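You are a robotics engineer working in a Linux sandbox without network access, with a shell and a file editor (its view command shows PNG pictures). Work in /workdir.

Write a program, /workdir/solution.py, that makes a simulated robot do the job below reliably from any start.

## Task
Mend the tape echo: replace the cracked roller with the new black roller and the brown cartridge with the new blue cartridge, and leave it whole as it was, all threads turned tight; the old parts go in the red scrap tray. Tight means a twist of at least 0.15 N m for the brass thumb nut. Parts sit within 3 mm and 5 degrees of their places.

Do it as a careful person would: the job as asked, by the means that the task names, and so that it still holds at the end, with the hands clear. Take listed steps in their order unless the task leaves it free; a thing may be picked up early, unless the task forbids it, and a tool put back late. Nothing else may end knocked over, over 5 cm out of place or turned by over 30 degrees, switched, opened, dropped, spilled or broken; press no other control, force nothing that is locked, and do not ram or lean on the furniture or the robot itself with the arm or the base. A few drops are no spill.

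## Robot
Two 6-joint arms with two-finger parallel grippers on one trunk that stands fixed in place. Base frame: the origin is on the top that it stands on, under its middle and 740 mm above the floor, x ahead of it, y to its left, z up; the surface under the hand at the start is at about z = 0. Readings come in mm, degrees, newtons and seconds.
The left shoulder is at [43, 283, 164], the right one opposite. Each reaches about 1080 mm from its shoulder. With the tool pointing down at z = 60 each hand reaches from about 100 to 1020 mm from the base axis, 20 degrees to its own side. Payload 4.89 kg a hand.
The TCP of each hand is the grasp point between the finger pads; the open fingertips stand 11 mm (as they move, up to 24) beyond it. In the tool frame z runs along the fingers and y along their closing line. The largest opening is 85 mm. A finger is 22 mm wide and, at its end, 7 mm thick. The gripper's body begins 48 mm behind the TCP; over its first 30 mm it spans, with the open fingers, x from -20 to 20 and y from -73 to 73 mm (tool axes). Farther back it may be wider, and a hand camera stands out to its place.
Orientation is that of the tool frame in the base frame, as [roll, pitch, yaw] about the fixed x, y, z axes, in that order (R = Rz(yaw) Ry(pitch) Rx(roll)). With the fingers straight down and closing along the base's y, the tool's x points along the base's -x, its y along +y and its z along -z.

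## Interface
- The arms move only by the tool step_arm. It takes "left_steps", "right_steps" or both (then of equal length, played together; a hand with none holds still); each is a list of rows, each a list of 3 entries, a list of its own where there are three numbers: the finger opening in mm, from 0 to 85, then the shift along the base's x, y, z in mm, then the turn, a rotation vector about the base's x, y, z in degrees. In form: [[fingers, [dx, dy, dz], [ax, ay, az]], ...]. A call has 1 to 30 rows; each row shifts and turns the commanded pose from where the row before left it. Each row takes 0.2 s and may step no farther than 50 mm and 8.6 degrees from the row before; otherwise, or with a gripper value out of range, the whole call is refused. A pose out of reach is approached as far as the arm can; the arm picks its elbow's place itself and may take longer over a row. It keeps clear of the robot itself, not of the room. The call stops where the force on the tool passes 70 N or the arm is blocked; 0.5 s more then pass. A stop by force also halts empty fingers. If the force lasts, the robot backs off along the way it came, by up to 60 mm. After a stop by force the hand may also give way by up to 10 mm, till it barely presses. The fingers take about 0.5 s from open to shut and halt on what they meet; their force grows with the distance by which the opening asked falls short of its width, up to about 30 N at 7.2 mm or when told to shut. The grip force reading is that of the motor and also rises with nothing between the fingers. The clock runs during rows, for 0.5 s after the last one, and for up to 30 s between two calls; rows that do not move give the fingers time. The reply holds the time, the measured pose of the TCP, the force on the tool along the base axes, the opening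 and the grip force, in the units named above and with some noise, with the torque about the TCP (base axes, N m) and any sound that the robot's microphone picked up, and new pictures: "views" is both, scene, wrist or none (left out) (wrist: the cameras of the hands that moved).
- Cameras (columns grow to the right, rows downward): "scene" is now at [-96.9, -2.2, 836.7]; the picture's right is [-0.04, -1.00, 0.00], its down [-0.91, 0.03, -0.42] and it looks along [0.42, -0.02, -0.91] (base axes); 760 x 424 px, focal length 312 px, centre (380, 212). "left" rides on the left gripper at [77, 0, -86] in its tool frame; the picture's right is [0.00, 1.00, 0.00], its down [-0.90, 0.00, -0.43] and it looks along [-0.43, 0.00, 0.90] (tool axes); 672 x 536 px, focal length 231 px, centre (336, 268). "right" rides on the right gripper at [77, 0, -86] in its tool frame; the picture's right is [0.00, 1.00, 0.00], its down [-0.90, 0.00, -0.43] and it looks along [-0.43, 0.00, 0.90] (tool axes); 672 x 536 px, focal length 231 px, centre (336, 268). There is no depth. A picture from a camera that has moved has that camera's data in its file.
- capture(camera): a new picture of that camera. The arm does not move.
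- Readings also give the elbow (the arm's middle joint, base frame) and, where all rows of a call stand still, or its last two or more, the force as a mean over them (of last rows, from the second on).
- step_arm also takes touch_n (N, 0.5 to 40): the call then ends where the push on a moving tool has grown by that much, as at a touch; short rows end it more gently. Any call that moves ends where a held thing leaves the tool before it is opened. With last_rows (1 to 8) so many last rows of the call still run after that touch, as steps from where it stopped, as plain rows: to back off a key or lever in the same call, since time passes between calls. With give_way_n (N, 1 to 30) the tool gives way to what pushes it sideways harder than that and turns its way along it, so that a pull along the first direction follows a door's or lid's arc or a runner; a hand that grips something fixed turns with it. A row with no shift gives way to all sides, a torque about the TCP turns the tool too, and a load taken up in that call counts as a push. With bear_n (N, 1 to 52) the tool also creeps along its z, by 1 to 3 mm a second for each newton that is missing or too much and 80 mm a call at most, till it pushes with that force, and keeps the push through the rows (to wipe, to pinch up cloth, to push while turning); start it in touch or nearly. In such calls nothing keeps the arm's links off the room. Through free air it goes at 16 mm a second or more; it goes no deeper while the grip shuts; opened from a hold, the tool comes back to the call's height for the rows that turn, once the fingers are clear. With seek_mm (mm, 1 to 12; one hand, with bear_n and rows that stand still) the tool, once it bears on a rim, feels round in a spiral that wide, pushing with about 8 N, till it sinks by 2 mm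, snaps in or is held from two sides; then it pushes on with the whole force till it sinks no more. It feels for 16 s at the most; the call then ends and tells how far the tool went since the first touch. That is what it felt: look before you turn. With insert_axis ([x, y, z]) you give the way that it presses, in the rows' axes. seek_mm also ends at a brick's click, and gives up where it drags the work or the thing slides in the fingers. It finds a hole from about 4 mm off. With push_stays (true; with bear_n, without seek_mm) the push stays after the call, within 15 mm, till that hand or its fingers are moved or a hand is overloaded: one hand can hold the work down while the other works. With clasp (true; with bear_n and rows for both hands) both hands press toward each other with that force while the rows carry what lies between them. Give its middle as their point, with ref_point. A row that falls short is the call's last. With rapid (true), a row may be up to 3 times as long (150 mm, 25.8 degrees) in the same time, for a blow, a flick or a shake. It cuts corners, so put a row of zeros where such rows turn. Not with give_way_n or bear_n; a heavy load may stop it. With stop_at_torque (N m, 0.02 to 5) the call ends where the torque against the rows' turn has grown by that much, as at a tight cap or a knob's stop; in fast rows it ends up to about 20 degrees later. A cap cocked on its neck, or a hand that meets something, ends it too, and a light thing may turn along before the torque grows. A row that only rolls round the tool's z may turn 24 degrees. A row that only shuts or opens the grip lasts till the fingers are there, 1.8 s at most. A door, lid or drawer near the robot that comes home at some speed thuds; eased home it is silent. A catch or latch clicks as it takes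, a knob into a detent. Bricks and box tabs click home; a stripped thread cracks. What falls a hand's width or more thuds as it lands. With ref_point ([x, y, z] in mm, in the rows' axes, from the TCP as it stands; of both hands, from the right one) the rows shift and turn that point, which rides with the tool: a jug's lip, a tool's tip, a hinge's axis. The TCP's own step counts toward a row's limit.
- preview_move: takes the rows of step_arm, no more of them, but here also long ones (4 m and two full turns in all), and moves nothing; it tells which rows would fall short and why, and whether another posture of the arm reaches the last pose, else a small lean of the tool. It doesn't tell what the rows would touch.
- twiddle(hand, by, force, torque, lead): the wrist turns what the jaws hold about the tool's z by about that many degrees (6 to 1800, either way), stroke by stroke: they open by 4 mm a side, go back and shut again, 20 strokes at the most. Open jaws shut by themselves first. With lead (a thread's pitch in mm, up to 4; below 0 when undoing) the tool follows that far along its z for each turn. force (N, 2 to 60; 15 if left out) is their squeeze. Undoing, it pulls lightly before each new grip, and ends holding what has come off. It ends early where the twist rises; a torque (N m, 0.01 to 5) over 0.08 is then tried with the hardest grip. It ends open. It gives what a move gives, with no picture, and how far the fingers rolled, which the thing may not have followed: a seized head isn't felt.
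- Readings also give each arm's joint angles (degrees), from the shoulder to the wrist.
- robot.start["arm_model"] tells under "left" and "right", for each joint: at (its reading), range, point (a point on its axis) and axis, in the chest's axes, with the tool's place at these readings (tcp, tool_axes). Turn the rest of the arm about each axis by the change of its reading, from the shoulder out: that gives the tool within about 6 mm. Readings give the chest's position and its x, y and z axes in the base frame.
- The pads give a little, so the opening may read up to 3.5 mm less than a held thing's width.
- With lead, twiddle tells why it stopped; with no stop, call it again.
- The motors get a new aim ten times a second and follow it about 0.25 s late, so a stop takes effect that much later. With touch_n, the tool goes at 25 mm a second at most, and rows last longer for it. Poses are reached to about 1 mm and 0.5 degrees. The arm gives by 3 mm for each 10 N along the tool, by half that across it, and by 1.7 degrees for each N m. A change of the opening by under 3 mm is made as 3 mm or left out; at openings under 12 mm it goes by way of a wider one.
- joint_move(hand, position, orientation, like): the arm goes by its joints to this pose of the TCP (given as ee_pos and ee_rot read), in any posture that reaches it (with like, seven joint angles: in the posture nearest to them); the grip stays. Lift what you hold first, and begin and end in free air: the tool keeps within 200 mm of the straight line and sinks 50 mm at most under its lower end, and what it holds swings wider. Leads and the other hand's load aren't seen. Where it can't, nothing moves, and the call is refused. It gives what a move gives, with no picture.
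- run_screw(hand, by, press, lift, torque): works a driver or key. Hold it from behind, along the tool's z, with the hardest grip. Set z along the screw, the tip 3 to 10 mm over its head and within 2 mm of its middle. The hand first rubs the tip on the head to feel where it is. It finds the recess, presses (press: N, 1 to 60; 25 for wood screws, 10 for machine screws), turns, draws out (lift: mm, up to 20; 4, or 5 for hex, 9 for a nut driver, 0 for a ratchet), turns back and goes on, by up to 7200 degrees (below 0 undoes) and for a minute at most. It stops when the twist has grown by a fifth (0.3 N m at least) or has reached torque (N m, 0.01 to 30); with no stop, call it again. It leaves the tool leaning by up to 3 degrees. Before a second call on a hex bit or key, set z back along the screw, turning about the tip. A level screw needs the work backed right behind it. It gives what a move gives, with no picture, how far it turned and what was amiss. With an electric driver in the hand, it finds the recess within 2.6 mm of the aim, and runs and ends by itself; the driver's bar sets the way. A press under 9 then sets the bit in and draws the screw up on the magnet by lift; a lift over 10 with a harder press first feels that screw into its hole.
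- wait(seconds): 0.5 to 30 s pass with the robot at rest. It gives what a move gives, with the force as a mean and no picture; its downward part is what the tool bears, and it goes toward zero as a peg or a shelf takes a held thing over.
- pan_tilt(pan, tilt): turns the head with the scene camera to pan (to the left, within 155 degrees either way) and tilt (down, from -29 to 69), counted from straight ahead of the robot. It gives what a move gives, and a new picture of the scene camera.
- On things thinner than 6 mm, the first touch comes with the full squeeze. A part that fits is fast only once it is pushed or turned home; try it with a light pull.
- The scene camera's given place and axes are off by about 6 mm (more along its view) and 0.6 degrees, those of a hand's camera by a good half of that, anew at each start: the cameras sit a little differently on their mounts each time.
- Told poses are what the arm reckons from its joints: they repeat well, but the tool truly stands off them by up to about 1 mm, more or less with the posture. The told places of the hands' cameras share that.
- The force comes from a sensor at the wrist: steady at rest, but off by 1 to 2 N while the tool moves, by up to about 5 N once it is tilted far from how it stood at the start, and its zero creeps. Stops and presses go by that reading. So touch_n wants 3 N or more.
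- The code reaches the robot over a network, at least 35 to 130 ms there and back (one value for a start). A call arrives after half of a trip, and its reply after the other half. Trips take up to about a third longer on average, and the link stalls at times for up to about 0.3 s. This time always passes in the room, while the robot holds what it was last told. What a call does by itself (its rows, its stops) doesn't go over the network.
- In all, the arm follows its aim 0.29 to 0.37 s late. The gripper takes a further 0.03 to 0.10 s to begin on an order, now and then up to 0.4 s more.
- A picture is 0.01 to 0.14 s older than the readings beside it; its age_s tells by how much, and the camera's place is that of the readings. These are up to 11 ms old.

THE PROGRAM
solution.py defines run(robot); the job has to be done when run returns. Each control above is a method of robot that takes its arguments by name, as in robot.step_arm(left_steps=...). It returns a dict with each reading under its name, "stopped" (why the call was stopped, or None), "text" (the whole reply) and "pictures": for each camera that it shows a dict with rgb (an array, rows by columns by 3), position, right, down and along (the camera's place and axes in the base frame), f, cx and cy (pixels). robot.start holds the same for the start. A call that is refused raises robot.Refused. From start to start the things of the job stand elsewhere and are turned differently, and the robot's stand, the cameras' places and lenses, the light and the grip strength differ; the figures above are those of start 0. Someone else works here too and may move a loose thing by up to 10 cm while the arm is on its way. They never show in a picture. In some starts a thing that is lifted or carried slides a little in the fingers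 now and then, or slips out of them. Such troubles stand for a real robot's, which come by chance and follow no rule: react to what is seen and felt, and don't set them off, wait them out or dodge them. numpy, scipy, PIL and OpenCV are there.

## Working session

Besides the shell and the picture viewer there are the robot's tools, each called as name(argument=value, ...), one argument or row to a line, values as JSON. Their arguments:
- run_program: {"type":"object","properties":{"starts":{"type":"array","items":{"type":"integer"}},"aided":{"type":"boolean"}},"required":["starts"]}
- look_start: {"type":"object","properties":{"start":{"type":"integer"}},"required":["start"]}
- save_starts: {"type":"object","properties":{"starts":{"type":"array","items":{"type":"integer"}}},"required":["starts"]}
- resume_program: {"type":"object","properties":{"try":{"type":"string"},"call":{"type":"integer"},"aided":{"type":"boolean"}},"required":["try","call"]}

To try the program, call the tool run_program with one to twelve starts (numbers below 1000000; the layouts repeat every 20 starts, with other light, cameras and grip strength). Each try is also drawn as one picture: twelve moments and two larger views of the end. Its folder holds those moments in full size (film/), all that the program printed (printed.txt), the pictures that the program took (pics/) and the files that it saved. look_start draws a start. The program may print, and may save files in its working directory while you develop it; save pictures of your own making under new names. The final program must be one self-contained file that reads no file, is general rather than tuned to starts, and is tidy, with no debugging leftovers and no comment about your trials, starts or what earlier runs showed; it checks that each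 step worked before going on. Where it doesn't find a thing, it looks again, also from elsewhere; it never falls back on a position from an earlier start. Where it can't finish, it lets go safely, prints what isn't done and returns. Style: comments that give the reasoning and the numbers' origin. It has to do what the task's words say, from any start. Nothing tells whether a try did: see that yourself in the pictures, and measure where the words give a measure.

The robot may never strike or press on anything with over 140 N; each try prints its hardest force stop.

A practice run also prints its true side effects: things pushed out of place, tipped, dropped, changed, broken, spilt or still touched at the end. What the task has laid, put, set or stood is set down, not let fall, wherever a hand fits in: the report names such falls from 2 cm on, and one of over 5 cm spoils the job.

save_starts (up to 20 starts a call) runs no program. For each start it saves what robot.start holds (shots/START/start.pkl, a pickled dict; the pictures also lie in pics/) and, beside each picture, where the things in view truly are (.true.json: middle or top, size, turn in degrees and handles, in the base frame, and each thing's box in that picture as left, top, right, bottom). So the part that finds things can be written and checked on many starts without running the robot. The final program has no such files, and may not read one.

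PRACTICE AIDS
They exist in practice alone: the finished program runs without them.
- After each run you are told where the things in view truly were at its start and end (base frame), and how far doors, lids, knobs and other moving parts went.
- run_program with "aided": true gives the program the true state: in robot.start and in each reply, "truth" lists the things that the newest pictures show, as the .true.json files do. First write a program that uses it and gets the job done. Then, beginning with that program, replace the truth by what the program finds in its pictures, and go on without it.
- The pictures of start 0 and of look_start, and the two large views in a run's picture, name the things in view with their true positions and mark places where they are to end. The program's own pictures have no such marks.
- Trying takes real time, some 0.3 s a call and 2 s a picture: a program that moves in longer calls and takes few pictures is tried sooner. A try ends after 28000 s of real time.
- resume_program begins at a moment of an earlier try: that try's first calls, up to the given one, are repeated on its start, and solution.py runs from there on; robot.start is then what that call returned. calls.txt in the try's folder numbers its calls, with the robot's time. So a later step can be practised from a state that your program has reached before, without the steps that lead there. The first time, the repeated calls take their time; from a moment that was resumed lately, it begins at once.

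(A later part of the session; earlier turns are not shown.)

```bash
cd /workdir; cat src/c_models.py
```

```text
# ---------------------------------------------------------------------------------------------
# The tape echo. Its frame lies on the table under its middle: x to the back, y to the left.
# All measures (mm) were taken from calibrated pictures of the device and its parts.
# ---------------------------------------------------------------------------------------------

DECK = 80.
CONTROLS = [np.array([-54.9, y, DECK]) for y in (0, -45, -90)]
ECHO = boxes((-90, 90, -135, 135, 0, DECK), (-65, -45, -100, 10, DECK, 92),  # body, controls
             (25, 31, 82, 88, DECK, 130), (25, 31, -88, -82, DECK, 130),  # studs
             (9, 13, -40, -36, DECK, 105), (24, 30, -41, -35, DECK, 96),  # roller post, capstan
             (51, 63, -66, -10, DECK, 96),  # tape heads
             *[(28 + s * 34, 28 + s * 36.5, 3.6, 60.4, DECK, 88) for s in (1, -1)],  # cartridge brackets
             *[(28 + s * 12, 28 + s * 34, y, y + 2.6, DECK, 88) for s in (1, -1) for y in (3.6, 57.8)])
TRAY_FLOOR = 4.
TRAY = boxes((-60, 60, -75, 75, 0, TRAY_FLOOR), *[(s * 56, s * 60, -75, 75, 0, 25) for s in (1, -1)],
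             *[(-60, 60, s * 71, s * 75, 0, 25) for s in (1, -1)])
BOARD = boxes((-50, 50, -75, 75, 0, 8))
# The leaflet is an A3 sheet that leans back by 30 degrees; its frame lies at the middle of its foot.
LEAFLET = boxes(*[(x, 195, -210, 210, 0, min(265, (x + 20) * np.sqrt(3))) for x in range(0, 160, 20)])
LEAFLET_FACE = turn(Y, -60)


def deck_edges(eye):
    """What is printed or fixed on the deck and shows with the cover on or off."""
    found = [rectangle(DECK * Z, 82, 126.8, LIGHT, 5, 4)]
    for place in CONTROLS:
        found += [circle(place, 13.3, STRIPE, 32, 0.3), cylinder(eye, place + 2.6 * Z, 9.25, 8, DARK, 24)]
    return np.vstack(found)


def tray_edges(eye):
    """The foot of the walls that face the eye, and the rim of the others."""
    rim, foot = (rectangle(z * Z, 58.3, 73.4, ANY, 6, 8) for z in (24.8, 3))
    facing = ((eye - rim[:, :3]) * rim[:, 6:9]).sum(1) > 0.1 * eye[2]
    return np.vstack([rim[~facing], foot[facing]])


def board_edges(eye):
    return rectangle(8 * Z, 50, 75, LIGHT, 6, 3)


def leaflet_edges(eye):
    """The sheet's outline, the lines between its panels and the frame in the last one."""
    found = [rectangle(159 * X, 149, 210, ANY, 12), rectangle(np.array([73, -149, 0]), 32, 45, DARK, 12),
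             segment((148, -200, 0), (148, 200, 0), X, ANY, 12)]
    return np.vstack(found + [segment((20, y, 0), (278, y, 0), Y, STRIPE, 12, 1.) for y in (-100, 0, 100)])


def placed(model, pose):
    """A model's edges in the frame in which it has this pose."""
    def edges(eye):
        rows = model(carry(inv(pose), eye))
        rows[:, :9] = (rows[:, :9].reshape(-1, 3) @ pose[:3, :3].T).reshape(-1, 9)
        rows[:, :3] += pose[:3, 3]
        return rows
    return edges


def joined(*models):
    return lambda eye: np.vstack([model(eye) for model in models])


# ---------------------------------------------------------------------------------------------
# The loose parts. A part's frame lies where the pads pinch it, with the echo's axes when seated.
# ---------------------------------------------------------------------------------------------


def nut_edges(eye):
    """A knurled wheel with a bore, and a hub underneath."""
    found = [cylinder(eye, ORIGIN, 12.9, 9.1, ANY, 40, crease=True)]
    if eye[2] > 30:
        found.append(circle(4.55 * Z, 2.6, ANY, 10))
    if eye[2] < -30:
        found.append(circle(-8.15 * Z, 2.6, ANY, 10))
    return np.vstack(found)


def cap_edges(eye):
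    return cylinder(eye, ORIGIN, 8, 10, ANY, 32, crease=True)


def roller_edges(eye, is_black):
    """A tyre round a brass bush. The perished one is tan, and no darker than the table."""
    found = [cylinder(eye, ORIGIN, 12.3, 13, DARK if is_black else ANY, 40, crease=not is_black)]
    if abs(eye[2]) > 30:
        found.append(circle(6.5 * np.sign(eye[2]) * Z, 6.2, ANY, 16))
    return np.vstack(found)


def cartridge_edges(eye):
    """A rounded box with two labels and a reel on top."""
    found = [block(eye, ORIGIN, (33.2, 25.5, 10), ANY, 3, 4.6)]
    if eye[2] > 30:
        found += [rectangle(np.array([x, 0, 10]), 2.8, 19.1, LIGHT, 4, 0.8) for x in (-25.7, 25.7)]
        found.append(circle(10 * Z, 15.4, DARK, 24))
    return np.vstack(found)


def cover_marks(eye):
    """The cover's mushroom knob and the eight slots in its lid."""
    found = [cylinder(eye, ORIGIN, 10.7, 9.8, DARK, 32)]
    for y in (-52, -44, -36, -28, 28, 36, 44, 52):
        found += [segment((-27, y, -11.5), (27, y, -11.5), Y, STRIPE, 4, 1.),
                  samples(np.array([[-29.9, y, -11.5], [29.9, y, -11.5]]), Y, [-X, X], DARK)]
    return np.vstack(found)


def cover_edges(eye):
    outline = block(eye, -29.4 * Z, (50, 100, 18), ANY, 8)
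    return np.vstack([outline, cover_marks(eye)]) if eye[2] > 10 else outline


# A paint tells a part's pixels by their tint against the table's wood (see View.tint), by their
# shade (how much darker they are than what lies round them) and by how odd their hue is there.
def brass(red, yellow, light, shade, odd):
    glaring = (yellow < -0.33) & (light > 0.25)
    return ((yellow > 0.45) & (red < 0.25)) | glaring


def scarlet(red, yellow, light, shade, odd):
    return (red > 0.35) & (yellow < 0.2)


def blue(red, yellow, light, shade, odd):
    return (yellow < -0.42) & (red < -0.3) & (light < 0.3)


def black(red, yellow, light, shade, odd):
    return (light < -0.45) & (shade > 0.45) & (red + yellow < -0.05)


def brown(red, yellow, light, shade, odd):
    return ((shade > 0.18) | (odd > 0.14)) & (red > -0.1) & (red < 0.28) & (yellow > -0.1) & (yellow < 0.3)


def wood(red, yellow, light, shade, odd):
    return (abs(red) < 0.13) & (abs(yellow) < 0.15) & (light > -0.9)


def tan(*tint):
    return brown(*tint) | wood(*tint)


def bush(red, yellow, light, shade, odd):
    """The brass in a roller's bore: it lies in shade, so it is duller than a nut."""
    return brass(red, yellow, light, shade, odd) | ((yellow - red > 0.2) & (odd > 0.16))


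class Kind:
    """What all parts of one make have in common."""

    def __init__(self, edges, paint, shape, width, depth, is_round=True, two_sided=False):
        self.edges, self.paint, self.shape = edges, paint, boxes(*shape)
        # The paints by which it is spotted, and how wide their patches are. Tan is much like the table.
        self.marks = [(bush, 12), (brown, width)] if paint is tan else [(paint, width)]
        self.width = width  # between the pads
        self.depth = depth  # how far below the part's origin the fingertips go
        self.sides = (0, 3, -3, 7, -7) + (16, -16) * (width > 40)  # how far off their middle the pads can take it
        self.is_round, self.two_sided = is_round, two_sided
        self.foot = -self.shape[:, 0, 2].min()
        self.points = hull_points(self.shape, 12)
        if is_round:
            flat = self.points[:, :2]
            flat[:] = unit(flat) * abs(flat).max(1, keepdims=True)

    def attitudes(self):
        """Ways to lie, level or propped up, from which an edge fit reaches any other."""
        axes, tilts = ((Y,), (30, 60, 90, 145)) if self.is_round else ((X, Y), (25, 55, 90, 145))
        faces = [turn(axis, by) for axis in axes for by in tilts]
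        turned = [turn(Z, yaw) @ face for face in faces for yaw in range(0, 360, 15)]
        spins = (0,) if self.is_round else range(0, 180, 10)
        return [turn(Z, spin) @ turn(Y, flip) for spin in spins for flip in (0, 180)] + turned

    def grip(self, spin=0., pitch=0., depth=None, side=0.):
        """The tool's pose in the part's frame; without pitch it comes straight from above."""
        reach = fingertip(self.span(spin)) - (self.depth if depth is None else depth)
        return turn(Z, spin) @ turn(Y, pitch) @ shift(side, 0, reach) @ DOWN

    def span(self, spin):
        """The width between the pads; only a cartridge is wider one way than the other."""
        return 2 * self.shape[0, 1, 0] if abs(wrap(spin, 180)) > 45 else self.width


NUT = Kind(nut_edges, brass, [(-13, 13, -13, 13, -4.6, 4.6), (-6, 6, -6, 6, -8.15, 0)], 26, 5.8)
CAP = Kind(cap_edges, scarlet, [(-8, 8, -8, 8, -5, 5.5)], 16, 3.8)
ROLLERS = [Kind(functools.partial(roller_edges, is_black=paint is black), paint,
                [(-12.3, 12.3, -12.3, 12.3, -6.5, 6.5)], 24, 4.8, two_sided=True) for paint in (tan, black)]
CARTRIDGES = [Kind(cartridge_edges, paint, [(-33, 33, -25, 25, -10, 10)], 50, 3, is_round=False)
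              for paint in (brown, blue)]
COVER = Kind(cover_edges, black, [(-10.7, 10.7, -10.7, 10.7, -5, 5), (-50, 50, -100, 100, -47.4, -11.4)],
             21, 8.5, is_round=False)


class Part:
    """One loose part: its place on the echo, and where it was last seen (None if unknown)."""

    def __init__(self, name, kind, seat):
        self.name, self.kind, self.seat, self.pose = name, kind, shift(*seat), None
        self.fell = False  # if so, it is set down afresh even where it has landed well

    def seen_at(self, pose):
        """Every part looks the same after half a turn; most likely it has not been turned round."""
        turned = self.pose is not None and self.pose[:3, 0] @ pose[:3, 0] < 0
        self.pose = pose @ turn(Z, 180 * turned)
```

```bash
cd /workdir; cat src/p_job.py
```

```text
# ---------------------------------------------------------------------------------------------
# The job
# ---------------------------------------------------------------------------------------------

class Mender(Hand):
    PITCH = 0.8  # of the studs' thread, mm
    STROKE = 320  # degrees that the wrist rolls between two grips on a nut
    TIGHT = 0.22  # N m that must be felt: the 0.15 asked for, and the noise of the wrist's sensor
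    SNUG = 0.35  # N m to aim at, since a thread comes undone with less twist than went into it

    # ----- getting ready

    def stow(self):
        """One arm does the job. The other points back and outward, where its shoulder is least in the way."""
        for limb in (self.idle, self.arm):
            limb.go(raised(limb.aim, 470 - limb.aim[2, 3]))
        self.idle.swing_to(-145, 520)

    def survey(self):
        """Find the echo, the tray, the board, the new parts and the free table."""
        arm, bench = self.arm, self.bench
        views = self.overview(self.HIGH)
        if not views:
            raise Setback('the hand gets no view of the table')
        bench.read_wood(views)
        bench.find_leaflet(views)
        if not bench.find_echo(views) and not bench.find_echo(self.overview(self.LOW)):
            raise Lost('the tape echo is not to be seen')
        for part in (bench.cover, *bench.nuts):
            part.pose = bench.seat(part)
        bench.map_table(views)
        self.calibrate()
        for view in views:
            view.pose = view.told @ arm.mount
        bench.find_leaflet(views)
        bench.find_tray(views)
        bench.find_board(views)
        for part in (bench.cartridges[1], bench.rollers[1]):
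            self.search(part, views, bench.board if bench.board is not None else bench.echo)
        bench.map_table(views)

    def calibrate(self):
        """Measure the camera's seat on the hand, and the echo's pose, from pictures all round it."""
        bench, views = self.bench, []
        for x, y, z, yaw, pitch in ((10, -30, 215, -90, 0), (50, 0, 240, 0, 0), (-10, 0, 205, 0, -20),
                                    (70, 0, 205, 0, 20), (20, 0, 185, 0, 0), (10, 30, 215, 90, 0)):
            tool = bench.echo @ standing((x, y, z), yaw) @ turn(Y, pitch) @ DOWN
            views += self.look_from(self.cleared(tool))
        found, echo, mount = bench.fit_echo_and_mount(views)
        note('calibrate', 'echo', found, echo, untwist(mount))
        if found < 0.65:
            raise Setback('the tape echo does not match its pictures')
        bench.echo, self.arm.mount = echo, mount
        for part in (bench.cover, *bench.nuts, bench.cap, bench.rollers[0], bench.cartridges[0]):
            part.pose = bench.seat(part)

    def attempt(self, step):
        """Do a step, and begin it afresh after a setback."""
        self.misses.clear()
        for _ in range(10):
            try:
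                return step()
            except Lost:
                raise
            except Setback as setback:
                print(f'Trying again: {setback}.')
            with contextlib.suppress(Setback):
                self.recover()
        raise Setback('too many setbacks')

    def recover(self):
        """Get back to an empty hand in free air. A part that cannot be parked is set down where it is."""
        if self.is_holding():
            with contextlib.suppress(Setback):
                self.draw(10)
                return self.park()
        if self.is_holding():
            with contextlib.suppress(Setback):
                self.feel(raised(self.arm.aim, -self.arm.aim[2, 3]), 4)
        if self.held:
            part, self.held = self.held, None
            part.pose, part.fell = self.arm.pose @ self.hold, True
            ground = height_map(self.bench.supports(part))[cell_of(part.pose[:3, 3])]
            part.pose[2, 3] = min(part.pose[2, 3], ground + part.kind.foot)
            self.arm.fingers(min(85, round(float(self.arm.read('width'))) + 12))
        back = self.arm.line(self.arm.aim, self.arm.aim @ shift(z=-30), 10)
        if self.arm.can_follow(back):
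            self.arm.run(back)

    # ----- the nuts

    def grip_for_strokes(self, nut, way):
        """Grip a nut on its stud with the wrist at the start of a stroke; way is 1 to undo, -1 to do up."""
        nut.pose = standing(nut.pose[:3, 3], heading(self.bench.echo))
        joints = self.arm.solve(nut.pose @ NUT.grip())
        if joints is None:
            raise OutOfReach(f'the arm cannot get at the {nut.name}')
        roll = joints[5] * self.arm.axes[5, 2]
        self.grasp(nut, NUT.grip(-way * self.STROKE / 2 - roll), NUT.width, 38)

    def roll(self, degrees, pace, lead=0., **options):
        """Roll the wrist by pace degrees a row, rising by lead mm a turn. Returns why it stopped, or None."""
        turns = np.linspace(0, degrees, int(np.ceil(abs(degrees) / pace)) + 1)[1:]
        return self.arm.run([raised(self.arm.aim, lead * by / 360) @ turn(Z, -by) for by in turns], **options)

    def stroke(self, way, torque):
        """Turn the nut through one stroke, following the thread. Returns whether it resisted, and the mean load."""
        load = self.arm.read('contact_force')
        stopped = self.roll(way * self.STROKE, 23, self.PITCH, stop_at_torque=torque)
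        return bool(stopped), (load + self.arm.read('contact_force')) / 2

    def swing_back(self, nut, way, side_load):
        """Open, roll back to the start of a stroke, and grip again.

        The hand also gives way to the side load of the last stroke (the arm yields 0.15 mm a
        newton), so that it comes to turn about the stud's true axis and does not shove the echo.
        """
        start = shift(*np.clip(0.1 * side_load[:2], -0.6, 0.6)) @ self.arm.aim
        nut.pose = start @ self.hold
        back = way * self.STROKE / 2 + self.arm.joints[5] * self.arm.axes[5, 2]
        turns = np.linspace(0, back, int(np.ceil(abs(back) / 23)) + 1)
        self.arm.follow([start] + [start @ turn(Z, by) for by in turns], [36] * (len(turns) + 1))
        self.pinch(nut, NUT.width)

    def loosen(self, nut):
        """Break a nut's hold slowly, since in a fast stroke the pads can ride over its knurls.

        They come every 45 degrees, so a nut that follows for 60 with hardly any twist is loose.
        """
        for _ in range(20):
            self.roll(60, 2)
            self.swing_back(nut, 1, ORIGIN)
            tight = self.roll(60, 5, stop_at_torque=0.1)
            self.swing_back(nut, 1, ORIGIN)
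            if not tight:
                return
        self.let_go()
        raise Setback('the nut does not come loose')

    def pulls_free(self):
        """Whether the gripped nut follows a light pull; on its thread it holds back by 3 N a mm."""
        arm, gripped = self.arm, self.arm.aim
        at_rest = arm.read('contact_force')[2]
        for up in (2.5, 5):
            arm.follow([raised(gripped, up)] * 3)
            if at_rest - arm.read('contact_force')[2] > 2.5:
                arm.follow([gripped] * 2)
                return False
        return True

    def unscrew(self, nut):
        """Turn a nut till it is free, and lift it off its stud. The thread is 5 mm long."""
        undone = self.bench.offset(nut)[1]
        self.grip_for_strokes(nut, 1)
        self.loosen(nut)
        for _ in range(12):
            resisted, load = self.stroke(1, 0.2)
            if resisted:
                break
            undone += self.PITCH * self.STROKE / 360
            if undone > 3.3 and self.pulls_free():
                return self.draw(16, 12)
            self.swing_back(nut, 1, load)
        self.let_go()
        raise Setback('the nut does not come free')

    def on_stud(self, nut):
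        aside, up, askew = self.bench.offset(nut)
        return aside < 3.5 and up < 12 and askew < 15

    def remove_nut(self, nut):
        self.locate(nut)
        if self.on_stud(nut):
            self.unscrew(nut)
        elif self.on_table(nut):
            return
        else:
            self.take(nut)
            self.draw(20)
        self.park()
        self.locate(nut)

    def tighten(self, degrees, torque):
        return 'rose to the torque asked' in self.arm.twiddle(by=degrees, force=30, torque=torque, lead=self.PITCH)

    def fit_nut(self, nut):
        """Start a nut on its stud, run it down and tighten it."""
        self.locate(nut)
        if not self.on_stud(nut):
            self.take(nut)
            self.draw(15)
            self.insert(nut, 14, 5.5, 6)
            self.let_go()
            self.locate(nut)
            if not self.on_stud(nut):
                raise Setback('the nut is not on its stud')
        self.grip_for_strokes(nut, -1)
        for _ in range(12):
            resisted, load = self.stroke(-1, 0.1)
            if resisted:
                break
            self.swing_back(nut, -1, load)
        nut.pose, self.held = self.arm.aim @ self.hold, None
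        self.arm.fingers(36)
        self.arm.go(self.bench.seat(nut) @ NUT.grip())
        if not any(self.tighten(200, self.TIGHT) for _ in range(3)):
            raise Setback('the nut does not get tight')
        self.tighten(40, self.SNUG)  # weak fingers slip before that, which does no harm
        self.arm.fingers(38)
        self.verify_seated(nut, 1.5)

    # ----- the other parts

    def on_table(self, part):
        """Whether a part lies on the table, clear of the echo; a large one, which could hide them, of all things."""
        points = carry(part.pose, part.kind.points)
        others = [(self.bench.echo, ECHO)] if part.kind.is_round else self.bench.supports(part)
        return points[:, 2].min() < 12 and clearance(points, others) > 3

    def lift_out(self, part):
        """Take a part, and draw it clear of any post, stud or bracket."""
        part.fell = False
        self.take(part)
        on_echo = part.pose[2, 3] > DECK
        self.draw(52 if on_echo and part.kind is COVER else 24 if on_echo else 15, 40 if part.kind is CAP else 20)

    def remove(self, part):
        self.locate(part)
        if not self.on_table(part):
            self.lift_out(part)
            self.park()
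            self.locate(part)

    def look_at_tray(self):
        bench = self.bench
        if bench.tray is None or not bench.find_tray(self.close_views(bench.tray[:3, 3], 70, 140, 1)):
            if not any(bench.find_tray(self.overview(places)) for places in (self.HIGH, self.LOW)):
                raise Lost('the scrap tray is not to be seen')

    def must_leave_room(self, part):
        """The roller keeps to one end of the tray as long as the cartridge is still to come."""
        return part.kind.is_round and not self.bench.in_tray(self.bench.cartridges[0])

    def is_scrapped(self, part):
        """Whether a part lies where it should in the tray, going by fresh pictures of both."""
        self.locate(part)
        if part.pose[2, 3] > DECK:
            return False
        self.look_at_tray()
        in_the_way = self.must_leave_room(part) and abs((inv(self.bench.tray) @ part.pose)[1, 3]) < 28
        return self.bench.in_tray(part) and not in_the_way

    def place_in_tray(self):
        """The tool's pose that lays the held part on the tray's floor."""
        bench = self.bench
        local = carry(inv(bench.tray), CELLS)
        empty = (abs(local[..., :2]) < (56, 71)).all(2) & (bench.heights(self.held) < TRAY_FLOOR + 1)
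        if self.must_leave_room(self.held):
            empty &= local[..., 1] * np.sign(carry(inv(bench.tray), bench.echo[:3, 3])[1]) > 18
        for margin in (6, 3):
            tool = self.landing(empty, TRAY_FLOOR, margin)
            if tool is not None:
                return tool
        raise Setback('there is no room in the tray')

    def scrap(self, part):
        bench = self.bench
        if bench.tray is None:
            self.look_at_tray()
        if not self.is_scrapped(part) or part.fell:
            self.lift_out(part)
            tool = self.place_in_tray()
            self.travel(raised(tool, self.OVER))
            view = self.look()
            tray, found = fit([view], tray_edges, bench.tray, FLAT, (8, 6, 4, 3, 2), bench.loose())
            note('tray', 'red scrap tray', found, tray, untwist(inv(bench.tray) @ tray))
            if found < 0.3 or norm((tray - bench.tray)[:2, 3]) > 6:
                self.look_at_tray()
                tool = self.place_in_tray()
            if self.lower(tool) > 12:
                raise Setback(f'something is in the way of the {part.name}')
            self.let_go()
            if not self.is_scrapped(part):
                raise Setback(f'the {part.name} is not in the tray')

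    def scrap_cartridge(self, cartridge):
        """Look first how the roller lies by now, since the cartridge needs most of the tray."""
        if cartridge.fell:  # it may have landed on the roller
            self.remove(cartridge)
        self.scrap(self.bench.rollers[0])
        self.scrap(cartridge)

    def insert(self, part, entry, rest, force):
        """Lower the held part to its seat; it can meet a rim from entry mm above, and ends at rest mm."""
        arm, bench = self.arm, self.bench
        self.travel(raised(bench.seat(part) @ inv(self.hold), entry + 12))
        view = self.look()
        self.check_hold(view)
        self.check_echo([view], part)
        goal = bench.seat(part) @ inv(self.hold)
        if angle(goal[:3, 2], -Z) > 16 or abs(self.hold[0, 3]) > 9:
            raise Setback('it has shifted too far in the fingers')
        arm.go(raised(goal, entry + 5))
        short = self.feel(raised(goal, rest - 3), 4, 5)
        note('insert', part.name, short - 3, arm.pose @ self.hold)
        if short > 3 + 2.5:
            stopped = arm.run([arm.aim] * 3, bear_n=force, seek_mm=4, insert_axis=[0, 0, -1])
            short = (arm.pose[2, 3] - goal[2, 3]) - rest + 3
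            note('seek', part.name, short - 3, arm.pose @ self.hold)
            if short > 3 + 3 or 'left the tool' in (stopped or ''):
                raise Setback('it does not go in')

    def is_seated(self, part, height):
        aside, up, askew = self.bench.offset(part)
        return aside < 2.2 and -4 < up < height and askew < 3.5

    def verify_seated(self, part, height):
        self.locate(part)
        note('seated', part.name, 0, part.pose, self.bench.offset(part))
        if not self.is_seated(part, height):
            raise Setback('it does not sit in its place')

    def install(self, part):
        self.locate(part)
        if not self.is_seated(part, 2) or part.fell:
            self.lift_out(part)
            self.insert(part, 17 if part.kind is COVER else 22 if part.kind.is_round else 8, 0, 6)
            self.let_go()
            self.verify_seated(part, 2)

    def fit_cap(self, cap):
        """Start the cap on the post, then press it home with the shut fingertips.

        It stands only 1 mm higher before it snaps in, so the sound has to tell.
        """
        self.locate(cap)
        self.lift_out(cap)
        self.arm.heard = ''
        self.insert(cap, 8, 1.5, 8)
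        self.let_go()
        top = self.bench.seat(cap) @ shift(z=CAP.shape[0, 1, 2] + fingertip(0)) @ DOWN
        self.travel(raised(top, 15), 0)
        self.feel(raised(top, -18), 40, np.inf)
        note('press', cap.name, 0, self.arm.pose)
        self.arm.go(raised(top, 25), pace=10)
        if 'snap' not in self.arm.heard and 'click' not in self.arm.heard:
            raise Setback('the cap did not click')
        self.verify_seated(cap, 2)

    # ----- all of it

    def steps(self):
        """Each step first looks whether it is done already, so doing one again is a check on it."""
        bench = self.bench
        (old_roller, new_roller), (old_cartridge, new_cartridge) = bench.rollers, bench.cartridges
        plan = [*(('take off', self.remove_nut, nut) for nut in bench.nuts),
                ('take off', self.remove, bench.cover), ('pull off', self.remove, bench.cap),
                ('scrap', self.scrap, old_roller), ('fit', self.install, new_roller),
                ('click on', self.fit_cap, bench.cap),
                ('scrap', self.scrap_cartridge, old_cartridge), ('fit', self.install, new_cartridge),
                ('put on', self.install, bench.cover), *(('tighten', self.fit_nut, nut) for nut in bench.nuts),
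                ('check on', self.scrap, old_roller), ('check on', self.scrap, old_cartridge)]
        return [('stow the idle arm', self.stow), ('find the things', self.survey)] + [
            (f'{verb} the {part.name}', functools.partial(step, part)) for verb, step, part in plan]

    def withdraw(self):
        """Leave the hand empty, and high above the work."""
        with contextlib.suppress(Setback):
            self.recover()
        with contextlib.suppress(Setback):
            self.travel(self.cleared(standing(self.HIGH[1][:3]) @ DOWN), 85)


def run(robot):
    mender = Mender(robot)
    to_do = mender.steps()
    try:
        while to_do:
            mender.attempt(to_do[0][1])
            note('done', to_do[0][0])
            to_do.pop(0)
        print('The tape echo is mended, and the old parts are in the tray.')
    except Exception as trouble:  # whatever it is, the hand has to let go safely
        note('trace', traceback.format_exc())
        print(f'Stopped: {trouble}. Not done: ' + '; '.join(name for name, _ in to_do) + '.')
    mender.withdraw()
```

```bash
cd /workdir; cat src/f_bench.py
```

```text
# ---------------------------------------------------------------------------------------------
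# The bench: what stands where on the table
# ---------------------------------------------------------------------------------------------

CELL = 4.  # mm; the maps cover all that the working arm can reach in front of the robot
CELLS = np.stack(np.meshgrid(np.arange(0, 900, CELL), np.arange(-700, 800, CELL), [0.], indexing='ij'), -1)[:, :, 0]


def cell_of(points):
    index = np.round((np.asarray(points)[..., :2] - CELLS[0, 0, :2]) / CELL).astype(int)
    return tuple(np.moveaxis(np.clip(index, 0, np.array(CELLS.shape[:2]) - 1), -1, 0))


def disc(radius):
    size = 2 * int(np.ceil(radius / CELL)) + 1
    return cv2.getStructuringElement(cv2.MORPH_ELLIPSE, (size, size))


def height_map(solids):
    """The highest of the solids over each cell."""
    corners = [carry(pose, list(itertools.product(*box.T))) for pose, shape in solids for box in shape]
    heights = np.zeros(CELLS.shape[:2], np.float32)
    for box in sorted(corners, key=lambda box: box[:, 2].max()):
        cv2.fillConvexPoly(heights, cv2.convexHull(np.c_[cell_of(box)[::-1]].astype(np.int32)), box[:, 2].max())
    return heights


def seen_from_above(view, layer, z, solids=()):
    """A layer of a picture laid out on the map at height z, and the cells that are in view."""
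    points = CELLS + z * Z
    return view.pick(layer, view.project(points)), view.sees(points.reshape(-1, 3), solids).reshape(CELLS.shape[:2])


def likely_rectangles(layers, half_x, half_y):
    """Poses on the map of rectangles along whose sides the (layer, seen) pairs step up inward; the best first.

    The steps are capped and the strongest side is left out, so that four faint sides beat a glaring edge.
    """
    slopes, found = [], []
    for layer, seen in layers:
        slope = np.dstack([cv2.Sobel(layer, cv2.CV_32F, *order, ksize=5) / 32 for order in ((0, 1), (1, 0))])
        slope = np.nan_to_num(slope) * cv2.erode(seen.astype(np.uint8), disc(8))[..., None]
        slopes.append(slope - cv2.blur(slope, (9, 9)))  # glare and shadows slope gently
    rim = rectangle(ORIGIN, half_x, half_y, ANY, 2)
    for yaw in range(-90, 90, 4):
        sides, frame = [], turn(Z, yaw)
        for out in (X, -X, Y, -Y):
            side, kernel = carry(frame, rim[rim[:, 6:9] @ out > 0.5, :3]), np.zeros((61, 61), np.float32)
            np.add.at(kernel, tuple(np.round(side[:, :2].T / CELL + 30).astype(int)), 1 / len(side))
            steps = sum(np.clip(slope @ carry(frame, -out)[:2], -0.25, 0.25) for slope in slopes)
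            sides.append(cv2.filter2D(steps.astype(np.float32), -1, kernel))
        fits = np.sum(sides, axis=0) - np.max(sides, axis=0)
        peaks = np.argwhere((fits == cv2.dilate(fits, np.ones((7, 7)))) & (fits > 0.7 * fits.max()))
        found += [(fits[i, j], yaw, i, j) for i, j in peaks]
    return [standing(CELLS[i, j], yaw) for _, yaw, i, j in sorted(found, reverse=True)[:10]]


FLAT = [6, 6, 0.01, 0.01, 0.01, 5]  # slack of a thing that stands on the table
FREE = [5, 5, 5, 12, 12, 10]  # of a part that may lie any way
CERTAIN, LIKELY, FAINT = 0.78, 0.6, 0.45  # likenesses


class Bench:
    def __init__(self):
        self.echo = self.tray = self.board = self.leaflet = None
        self.nuts = [Part(f'{side} thumb nut', NUT, (28, y, 124.15)) for side, y in (('left', 85), ('right', -85))]
        self.cover, self.cap = Part('cover', COVER, (28, 0, 127.4)), Part('red cap', CAP, (11, -38, 102))
        self.rollers = [Part(name, kind, (11, -38, 89.5))
                        for name, kind in zip(('cracked roller', 'new roller'), ROLLERS)]
        self.cartridges = [Part(name, kind, (28, 32, 90))
                           for name, kind in zip(('brown cartridge', 'blue cartridge'), CARTRIDGES)]
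        self.parts = [*self.nuts, self.cover, self.cap, *self.rollers, *self.cartridges]
        self.wood = np.zeros(5)  # the table's tint
        self.bare = np.zeros(CELLS.shape[:2], bool)  # where the table is known to be empty
        self.clutter = np.full(CELLS.shape[:2], 280, np.float32)  # how high unknown things may stand

    def seat(self, part):
        return self.echo @ part.seat

    def offset(self, part):
        """How far a part lies from its seat: sideways, upward and in degrees."""
        off = inv(self.seat(part)) @ part.pose
        spin = 0 if part.kind.is_round else abs(wrap(heading(off), 180))
        return norm(off[:2, 3]), off[2, 3], max(tilt(off), spin)

    def in_tray(self, part):
        """Whether a part lies low down between the tray's walls."""
        points = carry(inv(self.tray) @ part.pose, part.kind.points)
        return (abs(points[:, :2]) < (60, 75)).all() and points[:, 2].min() < 12

    def loose(self, but=None):
        """The solids of the parts."""
        return [(part.pose, part.kind.shape) for part in self.parts if part is not but and part.pose is not None]

    def supports(self, but=None):
        """The solids that a part can rest on."""
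        fixed = [(self.echo, ECHO), (self.tray, TRAY), (self.board, BOARD)]
        return [solid for solid in fixed if solid[0] is not None] + self.loose(but)

    def solids(self, but=None):
        return self.supports(but) + ([] if self.leaflet is None else [(self.leaflet, LEAFLET)])

    def heights(self, but=None):
        return np.maximum(height_map(self.solids(but)), self.clutter)

    def painted(self, view, paint):
        if paint not in view.masks:
            view.masks[paint] = paint(*np.moveaxis(view.tint - self.wood, 2, 0)).astype(np.float32)
        return view.masks[paint]

    def spots(self, view, paint, width):
        """The middles of the patches in a picture that have this paint and about this width."""
        mask = cv2.morphologyEx(self.painted(view, paint).astype(np.uint8), cv2.MORPH_CLOSE, np.ones((3, 3)))
        _, _, stats, middles = cv2.connectedComponentsWithStats(mask)
        found = []
        for area, middle in zip(stats[1:, cv2.CC_STAT_AREA], middles[1:]):
            depth = carry(inv(view.pose), view.at_height(middle, 10))[2]
            if area > 5 and 0.12 < area * (depth / view.f / width) ** 2 < 6:
                found.append(middle)
        return found

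    def read_wood(self, views):
        """Bare wood makes up most of what lies within easy reach, is redder than paper and less so than the tray.

        Overexposed pixels have lost their hue.
        """
        near, tints = (abs(CELLS[..., 0] - 300) < 150) & (abs(CELLS[..., 1]) < 550), []
        for view in views:
            tint, seen = seen_from_above(view, view.tint[..., :3], 0)
            reddish = (tint[..., 0] > 0.18) & (tint[..., 0] < 0.7)
            tints.append(tint[seen & near & reddish & (seen_from_above(view, view.rgb[..., 0], 0)[0] < 250)])
        self.wood[:3] = np.median(np.vstack(tints), axis=0)

    def find_echo(self, views):
        """Two brass spots within reach and as far apart as the studs suggest a pose; the edges decide.

        Back to front, the cover's marks still match, and they are nearly half of the edges.
        """
        best = 0.52, None
        left, right = (nut.seat[:3, 3] for nut in self.nuts)
        for view in views:
            spots = [view.at_height(spot, left[2]) for spot in self.spots(view, brass, NUT.width)]
            for a, b in itertools.permutations([spot for spot in spots if norm(spot[:2]) < 800], 2):
                if abs(norm(a - b) - norm(left - right)) < 12:
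                    yaw = np.degrees(np.arctan2(*(a - b)[1::-1])) - 90
                    guess = standing((a + b) / 2, yaw) @ shift(*-(left + right) / 2)
                    pose, found = self.fit_closed_echo([view], guess, FLAT, (5, 4, 3, 2, 2))
                    in_view = view.sees(carry(pose, deck_edges(Z)[:, :3])).mean()
                    best = max(best, (found * min(1, 2 * in_view), pose), key=lambda pair: pair[0])
        self.echo = best[1]
        return self.echo is not None

    def fit_closed_echo(self, views, guess, slack, reaches, mount_slack=None):
        model = joined(deck_edges, placed(cover_marks, self.cover.seat))
        lid = [(guess @ self.cover.seat, COVER.shape[1:])]
        return fit(views, model, guess, slack, reaches, lid, mount_slack)

    def fit_echo_and_mount(self, views):
        """How well the closed echo fits, its pose, and the camera's seat on the hand.

        The cover's slots repeat every 8 mm, so a poor fit is begun again that far to each side.
        """
        best = 0, self.echo, np.eye(4)
        for step in sorted(itertools.product(range(-16, 17, 8), repeat=2), key=norm) if len(views) > 2 else ():
            for view in views:
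                view.pose = view.told
            echo, found = self.fit_closed_echo(views, self.echo @ shift(*step), [6, 6, 1, 0.01, 0.01, 2],
                                               (12, 10, 8, 6, 4, 3, 2, 2, 1.5, 1.5), [4, 4, 4, 1, 1, 1])
            best = max(best, (found, echo, inv(views[0].told) @ views[0].pose), key=lambda result: result[0])
            if found > 0.82:
                break
        return best

    def find_rectangle(self, views, layer_of, shape, model):
        """The pose of a flat thing that stands out in a layer of the pictures, or None."""
        best, (half_x, half_y, height) = (0.45, None), shape[:, 1].max(0)
        layers = [seen_from_above(view, layer_of(view), height, self.solids()) for view in views]
        for guess in likely_rectangles(layers, half_x, half_y) if views else ():
            pose, found = fit(views, model, guess, FLAT, (6, 4, 3, 2, 2), self.solids())
            best = max(best, (found, pose), key=lambda pair: pair[0])
        return best[1]

    def find_tray(self, views):
        self.tray = None
        self.tray = self.find_rectangle(views, lambda view: self.painted(view, scarlet), TRAY, tray_edges)
        return self.tray is not None

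    def find_board(self, views):
        """The board is wood too, but paler and less red than the table; other hues are left out."""
        def paleness(view):
            red, yellow, light = np.moveaxis(view.tint - self.wood, 2, 0)[:3]
            return np.where((abs(red) < 0.3) & (abs(yellow) < 0.25), light - red, np.nan).astype(np.float32)

        self.board = None
        self.board = self.find_rectangle(views, paleness, BOARD, board_edges)

    def find_leaflet(self, views):
        """Its picture of the blue cartridge suggests a pose; the edges decide."""
        best, model, picture = (0.3, None), placed(leaflet_edges, LEAFLET_FACE), carry(LEAFLET_FACE, (215, 48, 0))
        for view in views:
            for spot, yaw in itertools.product(self.spots(view, blue, 50), range(-30, 31, 6)):
                guess = standing(view.at_height(spot, picture[2]), yaw) @ shift(*-picture)
                pose, found = fit(views, model, guess, [10, 10, 2, 0.01, 0.01, 4], (6, 4, 3, 2))
                best = max(best, (found, pose), key=lambda pair: pair[0])
        self.leaflet = best[1]

    def map_table(self, views):
        """Mark the bare table, and how high the rest may stand.

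        Glare and shadows move with the camera, so one picture with wood in it clears a cell.
        A small strange patch is a part, a large one a heap of cloth or, if that was not
        found, the leaflet.
        """
        bare, seen = np.zeros((2, *CELLS.shape[:2]), bool)
        for view in views:
            is_wood, in_view = seen_from_above(view, self.painted(view, wood), 0, self.solids())
            bare, seen = bare | (in_view & (is_wood > 0.5)), seen | in_view
        known = cv2.dilate((height_map(self.solids()) > 0).astype(np.uint8), disc(14)) > 0
        strange = seen & ~bare & ~known & (CELLS[..., 0] > 200)
        strange = cv2.morphologyEx(strange.astype(np.uint8), cv2.MORPH_OPEN, disc(8))
        strange = cv2.morphologyEx(strange, cv2.MORPH_CLOSE, disc(16))
        _, patches, stats, _ = cv2.connectedComponentsWithStats(strange)
        small = stats[patches, cv2.CC_STAT_AREA] * CELL ** 2 < 85 ** 2
        self.clutter = (strange * np.where(small, 25, 280 if self.leaflet is None else 70)).astype(np.float32)
        self.bare = bare & (strange == 0)
        if self.leaflet is not None:  # the table ends behind it, and the floor is wood too
            self.bare &= carry(inv(self.leaflet), CELLS)[..., 0] < 190

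    def paint_share(self, views, part, paint, points):
        """For each row of points on a part, how many show the paint in the pictures that see them."""
        flat, painted, seen = points.reshape(-1, 3), 0, 0
        for view in views:
            in_view = view.sees(flat, self.solids(part))
            painted += in_view * view.pick(self.painted(view, paint), view.project(points)).ravel()
            seen += in_view
        painted, seen = (count.reshape(points.shape[:2]).sum(1) for count in (painted, seen))
        return painted / np.maximum(seen, 1.5 * points.shape[1])

    def suspects(self, views, part, near):
        """Points where a part might rest: patches of its paint with other paint round them, the likeliest first."""
        kind, found = part.kind, []
        ground = height_map(self.supports(part))
        highest = cv2.dilate(ground, disc(100 if kind is COVER else kind.width / 2)) + kind.foot + 16
        on_table = cv2.dilate((self.bare | (ground > 0)).astype(np.uint8), disc(44)) > 0
        decoys = [other.pose[:3, 3] for other in self.parts if other.pose is not None and other is not part]
        decoys += list(carry(self.echo, CONTROLS))
        for view, (paint, width) in itertools.product(views, kind.marks):
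            patch, border = (circle(ORIGIN, share * width, ANY, 10)[:, :3] for share in (0.3, 1))
            for spot in self.spots(view, paint, width):
                points = np.array([view.at_height(spot, z) for z in np.arange(kind.foot - 2, 200, 3)])
                cells = cell_of(points)
                in_view = view.sees(points, self.solids(part))
                points = points[in_view & on_table[cells] & (points[:, 2] < highest[cells])]
                if len(points):
                    shares = self.paint_share(views, part, paint, points[:, None] + patch)
                    best = points[shares > shares.max() - 0.02].mean(0)
                    doubt = self.paint_share(views, part, paint, (best + border)[None])[0]
                    doubt += min(norm((best - near)[:2]) / 600, 0.25) + 0.4 * (paint is not kind.marks[0][0])
                    doubt += 0.5 * (self.clutter[cell_of(best)] > 25 or best[0] < 140)  # on cloth, or by the robot
                    doubt += 2 * any(norm((best - decoy)[:2]) < 14 for decoy in decoys)  # though it may lie on one
                    found.append((shares.max() - doubt, best))
        chosen = []
        for _, point in sorted(found, key=lambda pair: -pair[0]):
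            if all(norm((point - other)[:2]) > 14 for other in chosen):
                chosen.append(point)
        return chosen

    def refit(self, views, part, guess, slack, reaches=(5, 4, 3, 2, 2, 1.5)):
        """Fit a part to the pictures. Returns how like it they are, by edges and paint, and the pose."""
        kind = part.kind
        pose, found = fit(views, kind.edges, guess, slack, reaches, self.solids(part))
        core = carry(pose, 0.7 * kind.points[norm(kind.points, axis=1) < kind.width])
        return found * min(1, 0.3 + 2.5 * self.paint_share(views, part, kind.paint, core[None])[0]), pose

    def can_lie(self, part, pose):
        """A part neither floats, nor sinks into the table or the echo, nor takes the place of a part or a knob.

        The cover is hollow, so only its knob counts.
        """
        points = carry(pose, part.kind.points)
        others = [(other, shape[:1]) for other, shape in self.loose(part) if part.kind is not COVER]
        others += [(self.echo @ shift(*place), boxes((-6, 6, -6, 6, 0, 8))) for place in CONTROLS]
        rests = (points[:, 2] - self.clutter[cell_of(points)]).min() < 13 or clearance(points, self.supports(part)) < 8
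        sunk = min(points[:, 2].min(), clearance(points, [(self.echo, ECHO[:1])])) < -6
        return rests and not sunk and clearance(carry(pose, 0.5 * part.kind.points), others) > 0

    def floor(self, pose):
        """The height of the flat surface under a pose: the deck, the board, the tray's floor or the table."""
        for frame, shape, z in ((self.echo, ECHO, DECK), (self.board, BOARD, 8), (self.tray, TRAY, TRAY_FLOOR)):
            if frame is not None and (abs(carry(inv(frame), pose[:3, 3])[:2]) < shape[:, 1, :2].max(0)).all():
                return z
        return 0

    def dropped(self, part, pose):
        """The pose moved up or down till the part stands on that surface."""
        return raised(pose, self.floor(pose) - carry(pose, part.kind.points)[:, 2].min())

    def teeters(self, part, pose):
        """Whether a part stands askew with nothing to lean on. A nut can rest on its hub and rim, at 27 degrees."""
        points = carry(pose, part.kind.points)
        askew = min(abs(tilt(pose) - rest) for rest in (0, 27 if part.kind is NUT else 0, 90, 180)) > 16
        upper = points[points[:, 2] > points[:, 2].min() + 5]
        return askew and clearance(upper, self.supports(part)) > 3 and not self.clutter[cell_of(points)].any()

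    def is_reversed(self, views, part, pose):
        """Whether a cap or a nut lies the other way round than fitted; the outline would be the same.

        The dark bore tells. The cap has it at one end only, where it is a third darker at least.
        The nut's opens 3.6 mm farther out on the hub's side, and the hub also props up the wheel.
        On its post or stud a part shows no bore, but there it can only be the right way up.
        """
        def dimness(view, z):
            rings = carry(pose, [circle(z * Z, radius, ANY, 12)[:, :3] for radius in (1.7, 4.5)])
            return np.divide(*view.pick(view.rgb[..., 0], view.project(rings)).mean(1) + 1)

        if (abs((self.seat(part) - pose)[:3, 3]) < (4, 4, 14)).all():
            return tilt(pose) > 90
        votes = 0
        for view in views:
            facing = unit(carry(inv(pose), view.eye))[2]
            if view.sees(pose[None, :3, 3], self.solids(part))[0]:
                top = 2 / 3 if part.kind is CAP else dimness(view, np.sign(facing) * 4.55)
                votes += facing * (top - dimness(view, np.sign(facing) * part.kind.foot))
        if part.kind is NUT:
            on_hub, on_wheel = np.minimum(abs(pose[2, 3] - self.floor(pose) - np.array([NUT.foot, 4.55])), 4)
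            votes += 0.04 * pose[2, 2] * (on_hub - on_wheel)
        return votes > 0.03

    def settle(self, views, part, guess):
        """Fit a part freely; if it comes out nearly level, lying flat on what is under it is the likelier.

        That holds all the more where the free fit has it sunk into that surface, and for the small round
        parts: the board's 8 mm edge would tip them by 18 degrees or more, while glare can feign a slight lean.
        """
        likeness, pose = self.refit(views, part, guess, FREE)
        if part.kind.two_sided and tilt(pose) > 90:
            pose = pose @ turn(X, 180)
        if part.kind in (CAP, NUT) and self.is_reversed(views, part, pose):
            likeness, pose = self.refit(views, part, pose @ turn(X, 180), FREE)
        if min(tilt(pose), 180 - tilt(pose)) < 16:
            level = shift(*pose[:3, 3]) @ inv(tipped(pose[:3, 2] * np.sign(pose[2, 2]))) @ shift(*-pose[:3, 3]) @ pose
            sunk = (self.dropped(part, level) - level)[2, 3]
            lies_flat = self.floor(level) < DECK and -3.5 < sunk < 6
            slack = [4, 4, 0.3 if lies_flat else 4, 0.01, 0.01, 4]
            flat = self.refit(views, part, raised(level, lies_flat * sunk), slack, (3, 2, 2, 1.5))
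            if flat[0] > likeness - 0.07 - lies_flat * (0.05 * max(0, sunk) + 0.15 * part.kind.is_round):
                likeness, pose = max(flat[0], likeness - 0.07), flat[1]
        likeness *= soundness(views, part.kind.edges, pose, self.solids(part)) if self.can_lie(part, pose) else 0.4
        return likeness, raised(pose, max(0, -carry(pose, part.kind.points)[:, 2].min()))

    def identify(self, views, part, guess):
        """The likeness and pose of a part near the guess: as guessed, on its seat, or lying any way."""
        kind = part.kind
        steps = [np.array([x, y, 0]) * kind.width / 4.5 for x in (0, -1, 1) for y in (0, -1, 1)]

        def rank(result):
            """A box's underside is a bare outline, which fits more easily than a face with marks on it."""
            likeness, pose = result
            return likeness - 0.15 * (tilt(pose) > 70 and not kind.is_round) - 0.2 * self.teeters(part, pose)

        def likeliest(poses, slack, count):
            fits = [self.refit(views, part, pose, slack, (kind.width / 4, kind.width / 6, 3, 2)) for pose in poses]
            return [pose for _, pose in sorted(fits, key=rank, reverse=True)[:count]]

        def any_way(point):
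            swept = sweep(views, kind.edges, point, kind.attitudes(), min(6, kind.shape[:, 1].max() / 6))
            return likeliest(swept[:24], FREE, 5)

        def starts():
            yield guess
            if norm((self.seat(part) - guess)[:2, 3]) < 100:
                yield from (raised(self.seat(part), up) for up in (0, 5))
            for point in self.suspects(views, part, guess[:3, 3])[:3] + [guess[:3, 3]]:
                flat = [standing(point + step, heading(guess)) for step in steps]
                yield from likeliest([self.dropped(part, pose) for pose in flat], FLAT, 1)
                yield from any_way(point)
            yield from any_way(best[1][:3, 3])  # by now often a better middle than the paint gives

        best = 0, guess
        for start in starts():
            found = [self.settle(views, part, start)]
            if tilt(found[0][1]) > 60 and found[0][0] > 0.3:
                found.append(self.settle(views, part, found[0][1] @ turn(X, 180)))
            best = max(best, *found, key=rank)
            if rank(best) > CERTAIN:
                break
        return best
```

```bash
cd /workdir; grep -n "cannot get at\|DROP\|inspect red cap" runs/052_start60012/log.txt | head -30; cat why.py | head -60; ls runs/052_start60012 runs/052_start60012/film
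```

```text
142:  * 186 DROP cover 0.00 [328.  540.  129.3] tilt 0.0 yaw 15.0 | err [112.  498.    1.9] t0 y-77.0
146:PRINT Trying again: DROP.
155:  * 204 inspect red cap 0.87 [209.8   1.8  99.4] tilt 0.0 yaw 12.7 | err [ 1.8  0.8 -2.1] t0 y-77.0
165:  * 218 DROP red cap 0.00 [262.6 163.2  96.5] tilt 0.1 yaw 6.2 | err [ 54.6 162.2  -5. ] t0 y-77.0
168:PRINT Trying again: DROP.
173:  * 229 inspect red cap 0.74 [302.9  47.2   5. ] tilt 0.0 yaw 30.4 | err [-0.1  0.2 -0.5] t0 y-70.0
176:  * 235 inspect red cap 0.87 [303.7  46.9   5. ] tilt 0.0 yaw 30.4 | err [ 0.7 -0.1 -0.5] t0 y-70.0
190:  * 255 DROP cracked roller 0.00 [212.5 -43.6 148. ] tilt 0.1 yaw -1.8 | err [  4.5 -45.6  58. ] t0 y-76.0
193:PRINT Trying again: DROP.
211:  * 286 DROP cracked roller 0.00 [ 236.9 -170.9   43.5] tilt 0.2 yaw 28.1 | err [  25.9 -136.9  -43.5] t180 y78.0
214:PRINT Trying again: DROP.
265:  * 371 DROP cracked roller 0.00 [252.3 -64.8 148. ] tilt 0.1 yaw 2.0 | err [-191.7 -653.8  141. ] t180 y-90.0
269:PRINT Trying again: DROP.
287:  * 403 DROP cracked roller 0.00 [353.  284.9 136.3] tilt 1.3 yaw 28.7 | err [ 93.  321.9  49.3] t180 y-109.0
290:PRINT Trying again: DROP.
414:  * 613 inspect red cap 0.92 [303.6  47.1   5. ] tilt 0.0 yaw 30.4 | err [ 0.6  0.1 -0.5] t0 y-70.0
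415:PRINT Trying again: the fingers cannot get at the red cap.
419:  * 621 inspect red cap 0.86 [303.9  47.    5. ] tilt 0.0 yaw 30.4 | err [ 0.9  0.  -0.5] t0 y-70.0
420:PRINT Trying again: the fingers cannot get at the red cap.
424:  * 629 inspect red cap 0.84 [303.9  47.    5. ] tilt 0.0 yaw 30.4 | err [ 0.9  0.  -0.5] t0 y-70.0
425:PRINT Trying again: the fingers cannot get at the red cap.
429:  * 637 inspect red cap 0.87 [303.7  47.1   5. ] tilt 0.0 yaw 30.4 | err [ 0.7  0.1 -0.5] t0 y-70.0
430:PRINT Trying again: the fingers cannot get at the red cap.
434:  * 645 inspect red cap 0.85 [303.6  47.1   5. ] tilt 0.0 yaw 30.4 | err [ 0.6  0.1 -0.5] t0 y-70.0
435:PRINT Trying again: the fingers cannot get at the red cap.
439:  * 653 inspect red cap 0.87 [303.7  47.    5. ] tilt 0.0 yaw 30.4 | err [ 0.7 -0.  -0.5] t0 y-70.0
440:PRINT Trying again: the fingers cannot get at the red cap.
444:  * 661 inspect red cap 0.82 [303.9  47.2   5. ] tilt 0.0 yaw 30.4 | err [ 0.9  0.2 -0.5] t0 y-70.0
445:PRINT Trying again: the fingers cannot get at the red cap.
449:  * 669 inspect red cap 0.80 [303.8  47.    5. ] tilt 0.0 yaw 30.4 | err [ 0.8  0.  -0.5] t0 y-70.0
from dv import *
import collections,time
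class Fake:
    def __init__(s,r): s.start=r.calls[0][2]
def setup(run,name,n=None):
    r=Rec(run); m=Mender(Fake(r))
    x=[x for x in r.notes if x['tag']=='inspect' and x['name']==name and (n is None or x['n']<=n)][-1]
    m.bench=r.bench(0,x); p=part_of(m.bench,name); p.pose=x['pose']; m.arm.reply=r.reply(x['n']); m.arm.aim=m.arm.pose; m.arm.can_follow=lambda p:True; m.arm.mount=x['mount']
    return r,m,p,x
def why(m,p,tool,openings):
    b=m.bench; local=np.vstack([hull_points(hand_shape(o),7) for o in openings]); pts=carry(tool,local)
    names=[k for k,v in (('echo',b.echo),('tray',b.tray),('board',b.board)) if v is not None]+[q.name for q in b.parts if q is not p and q.pose is not None]+['leaflet']
    out={n:(round(clearance(pts,[s]),1),round(clearance(pts[local[:,2]<-30],[s]),1)) for n,s in zip(names,b.solids(p)) if clearance(pts,[s])<9}
    j=m.arm.posture(tool)
    if j is not None:
        links=m.arm.link_points(j); h=cv2.dilate(b.heights(p),disc(58)); out['links']=round((links[:,2]-h[cell_of(links)]).min()-58)
    else: out['posture']=None
    out['clut']=round(float((pts[:,2]+25-b.clutter[cell_of(pts)]).min())); out['z']=round(pts[:,2].min(),1)
    return out
runs/052_start60012:
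calls.txt
film
film.png
log.txt
pics
printed.txt
rec.pkl
solution.py

runs/052_start60012/film:
00_0s.png
01_45s.png
02_105s.png
03_156s.png
04_224s.png
05_314s.png
06_449s.png
07_630s.png
08_869s.png
09_1016s.png
10_1242s.png
11_1394s.png
```

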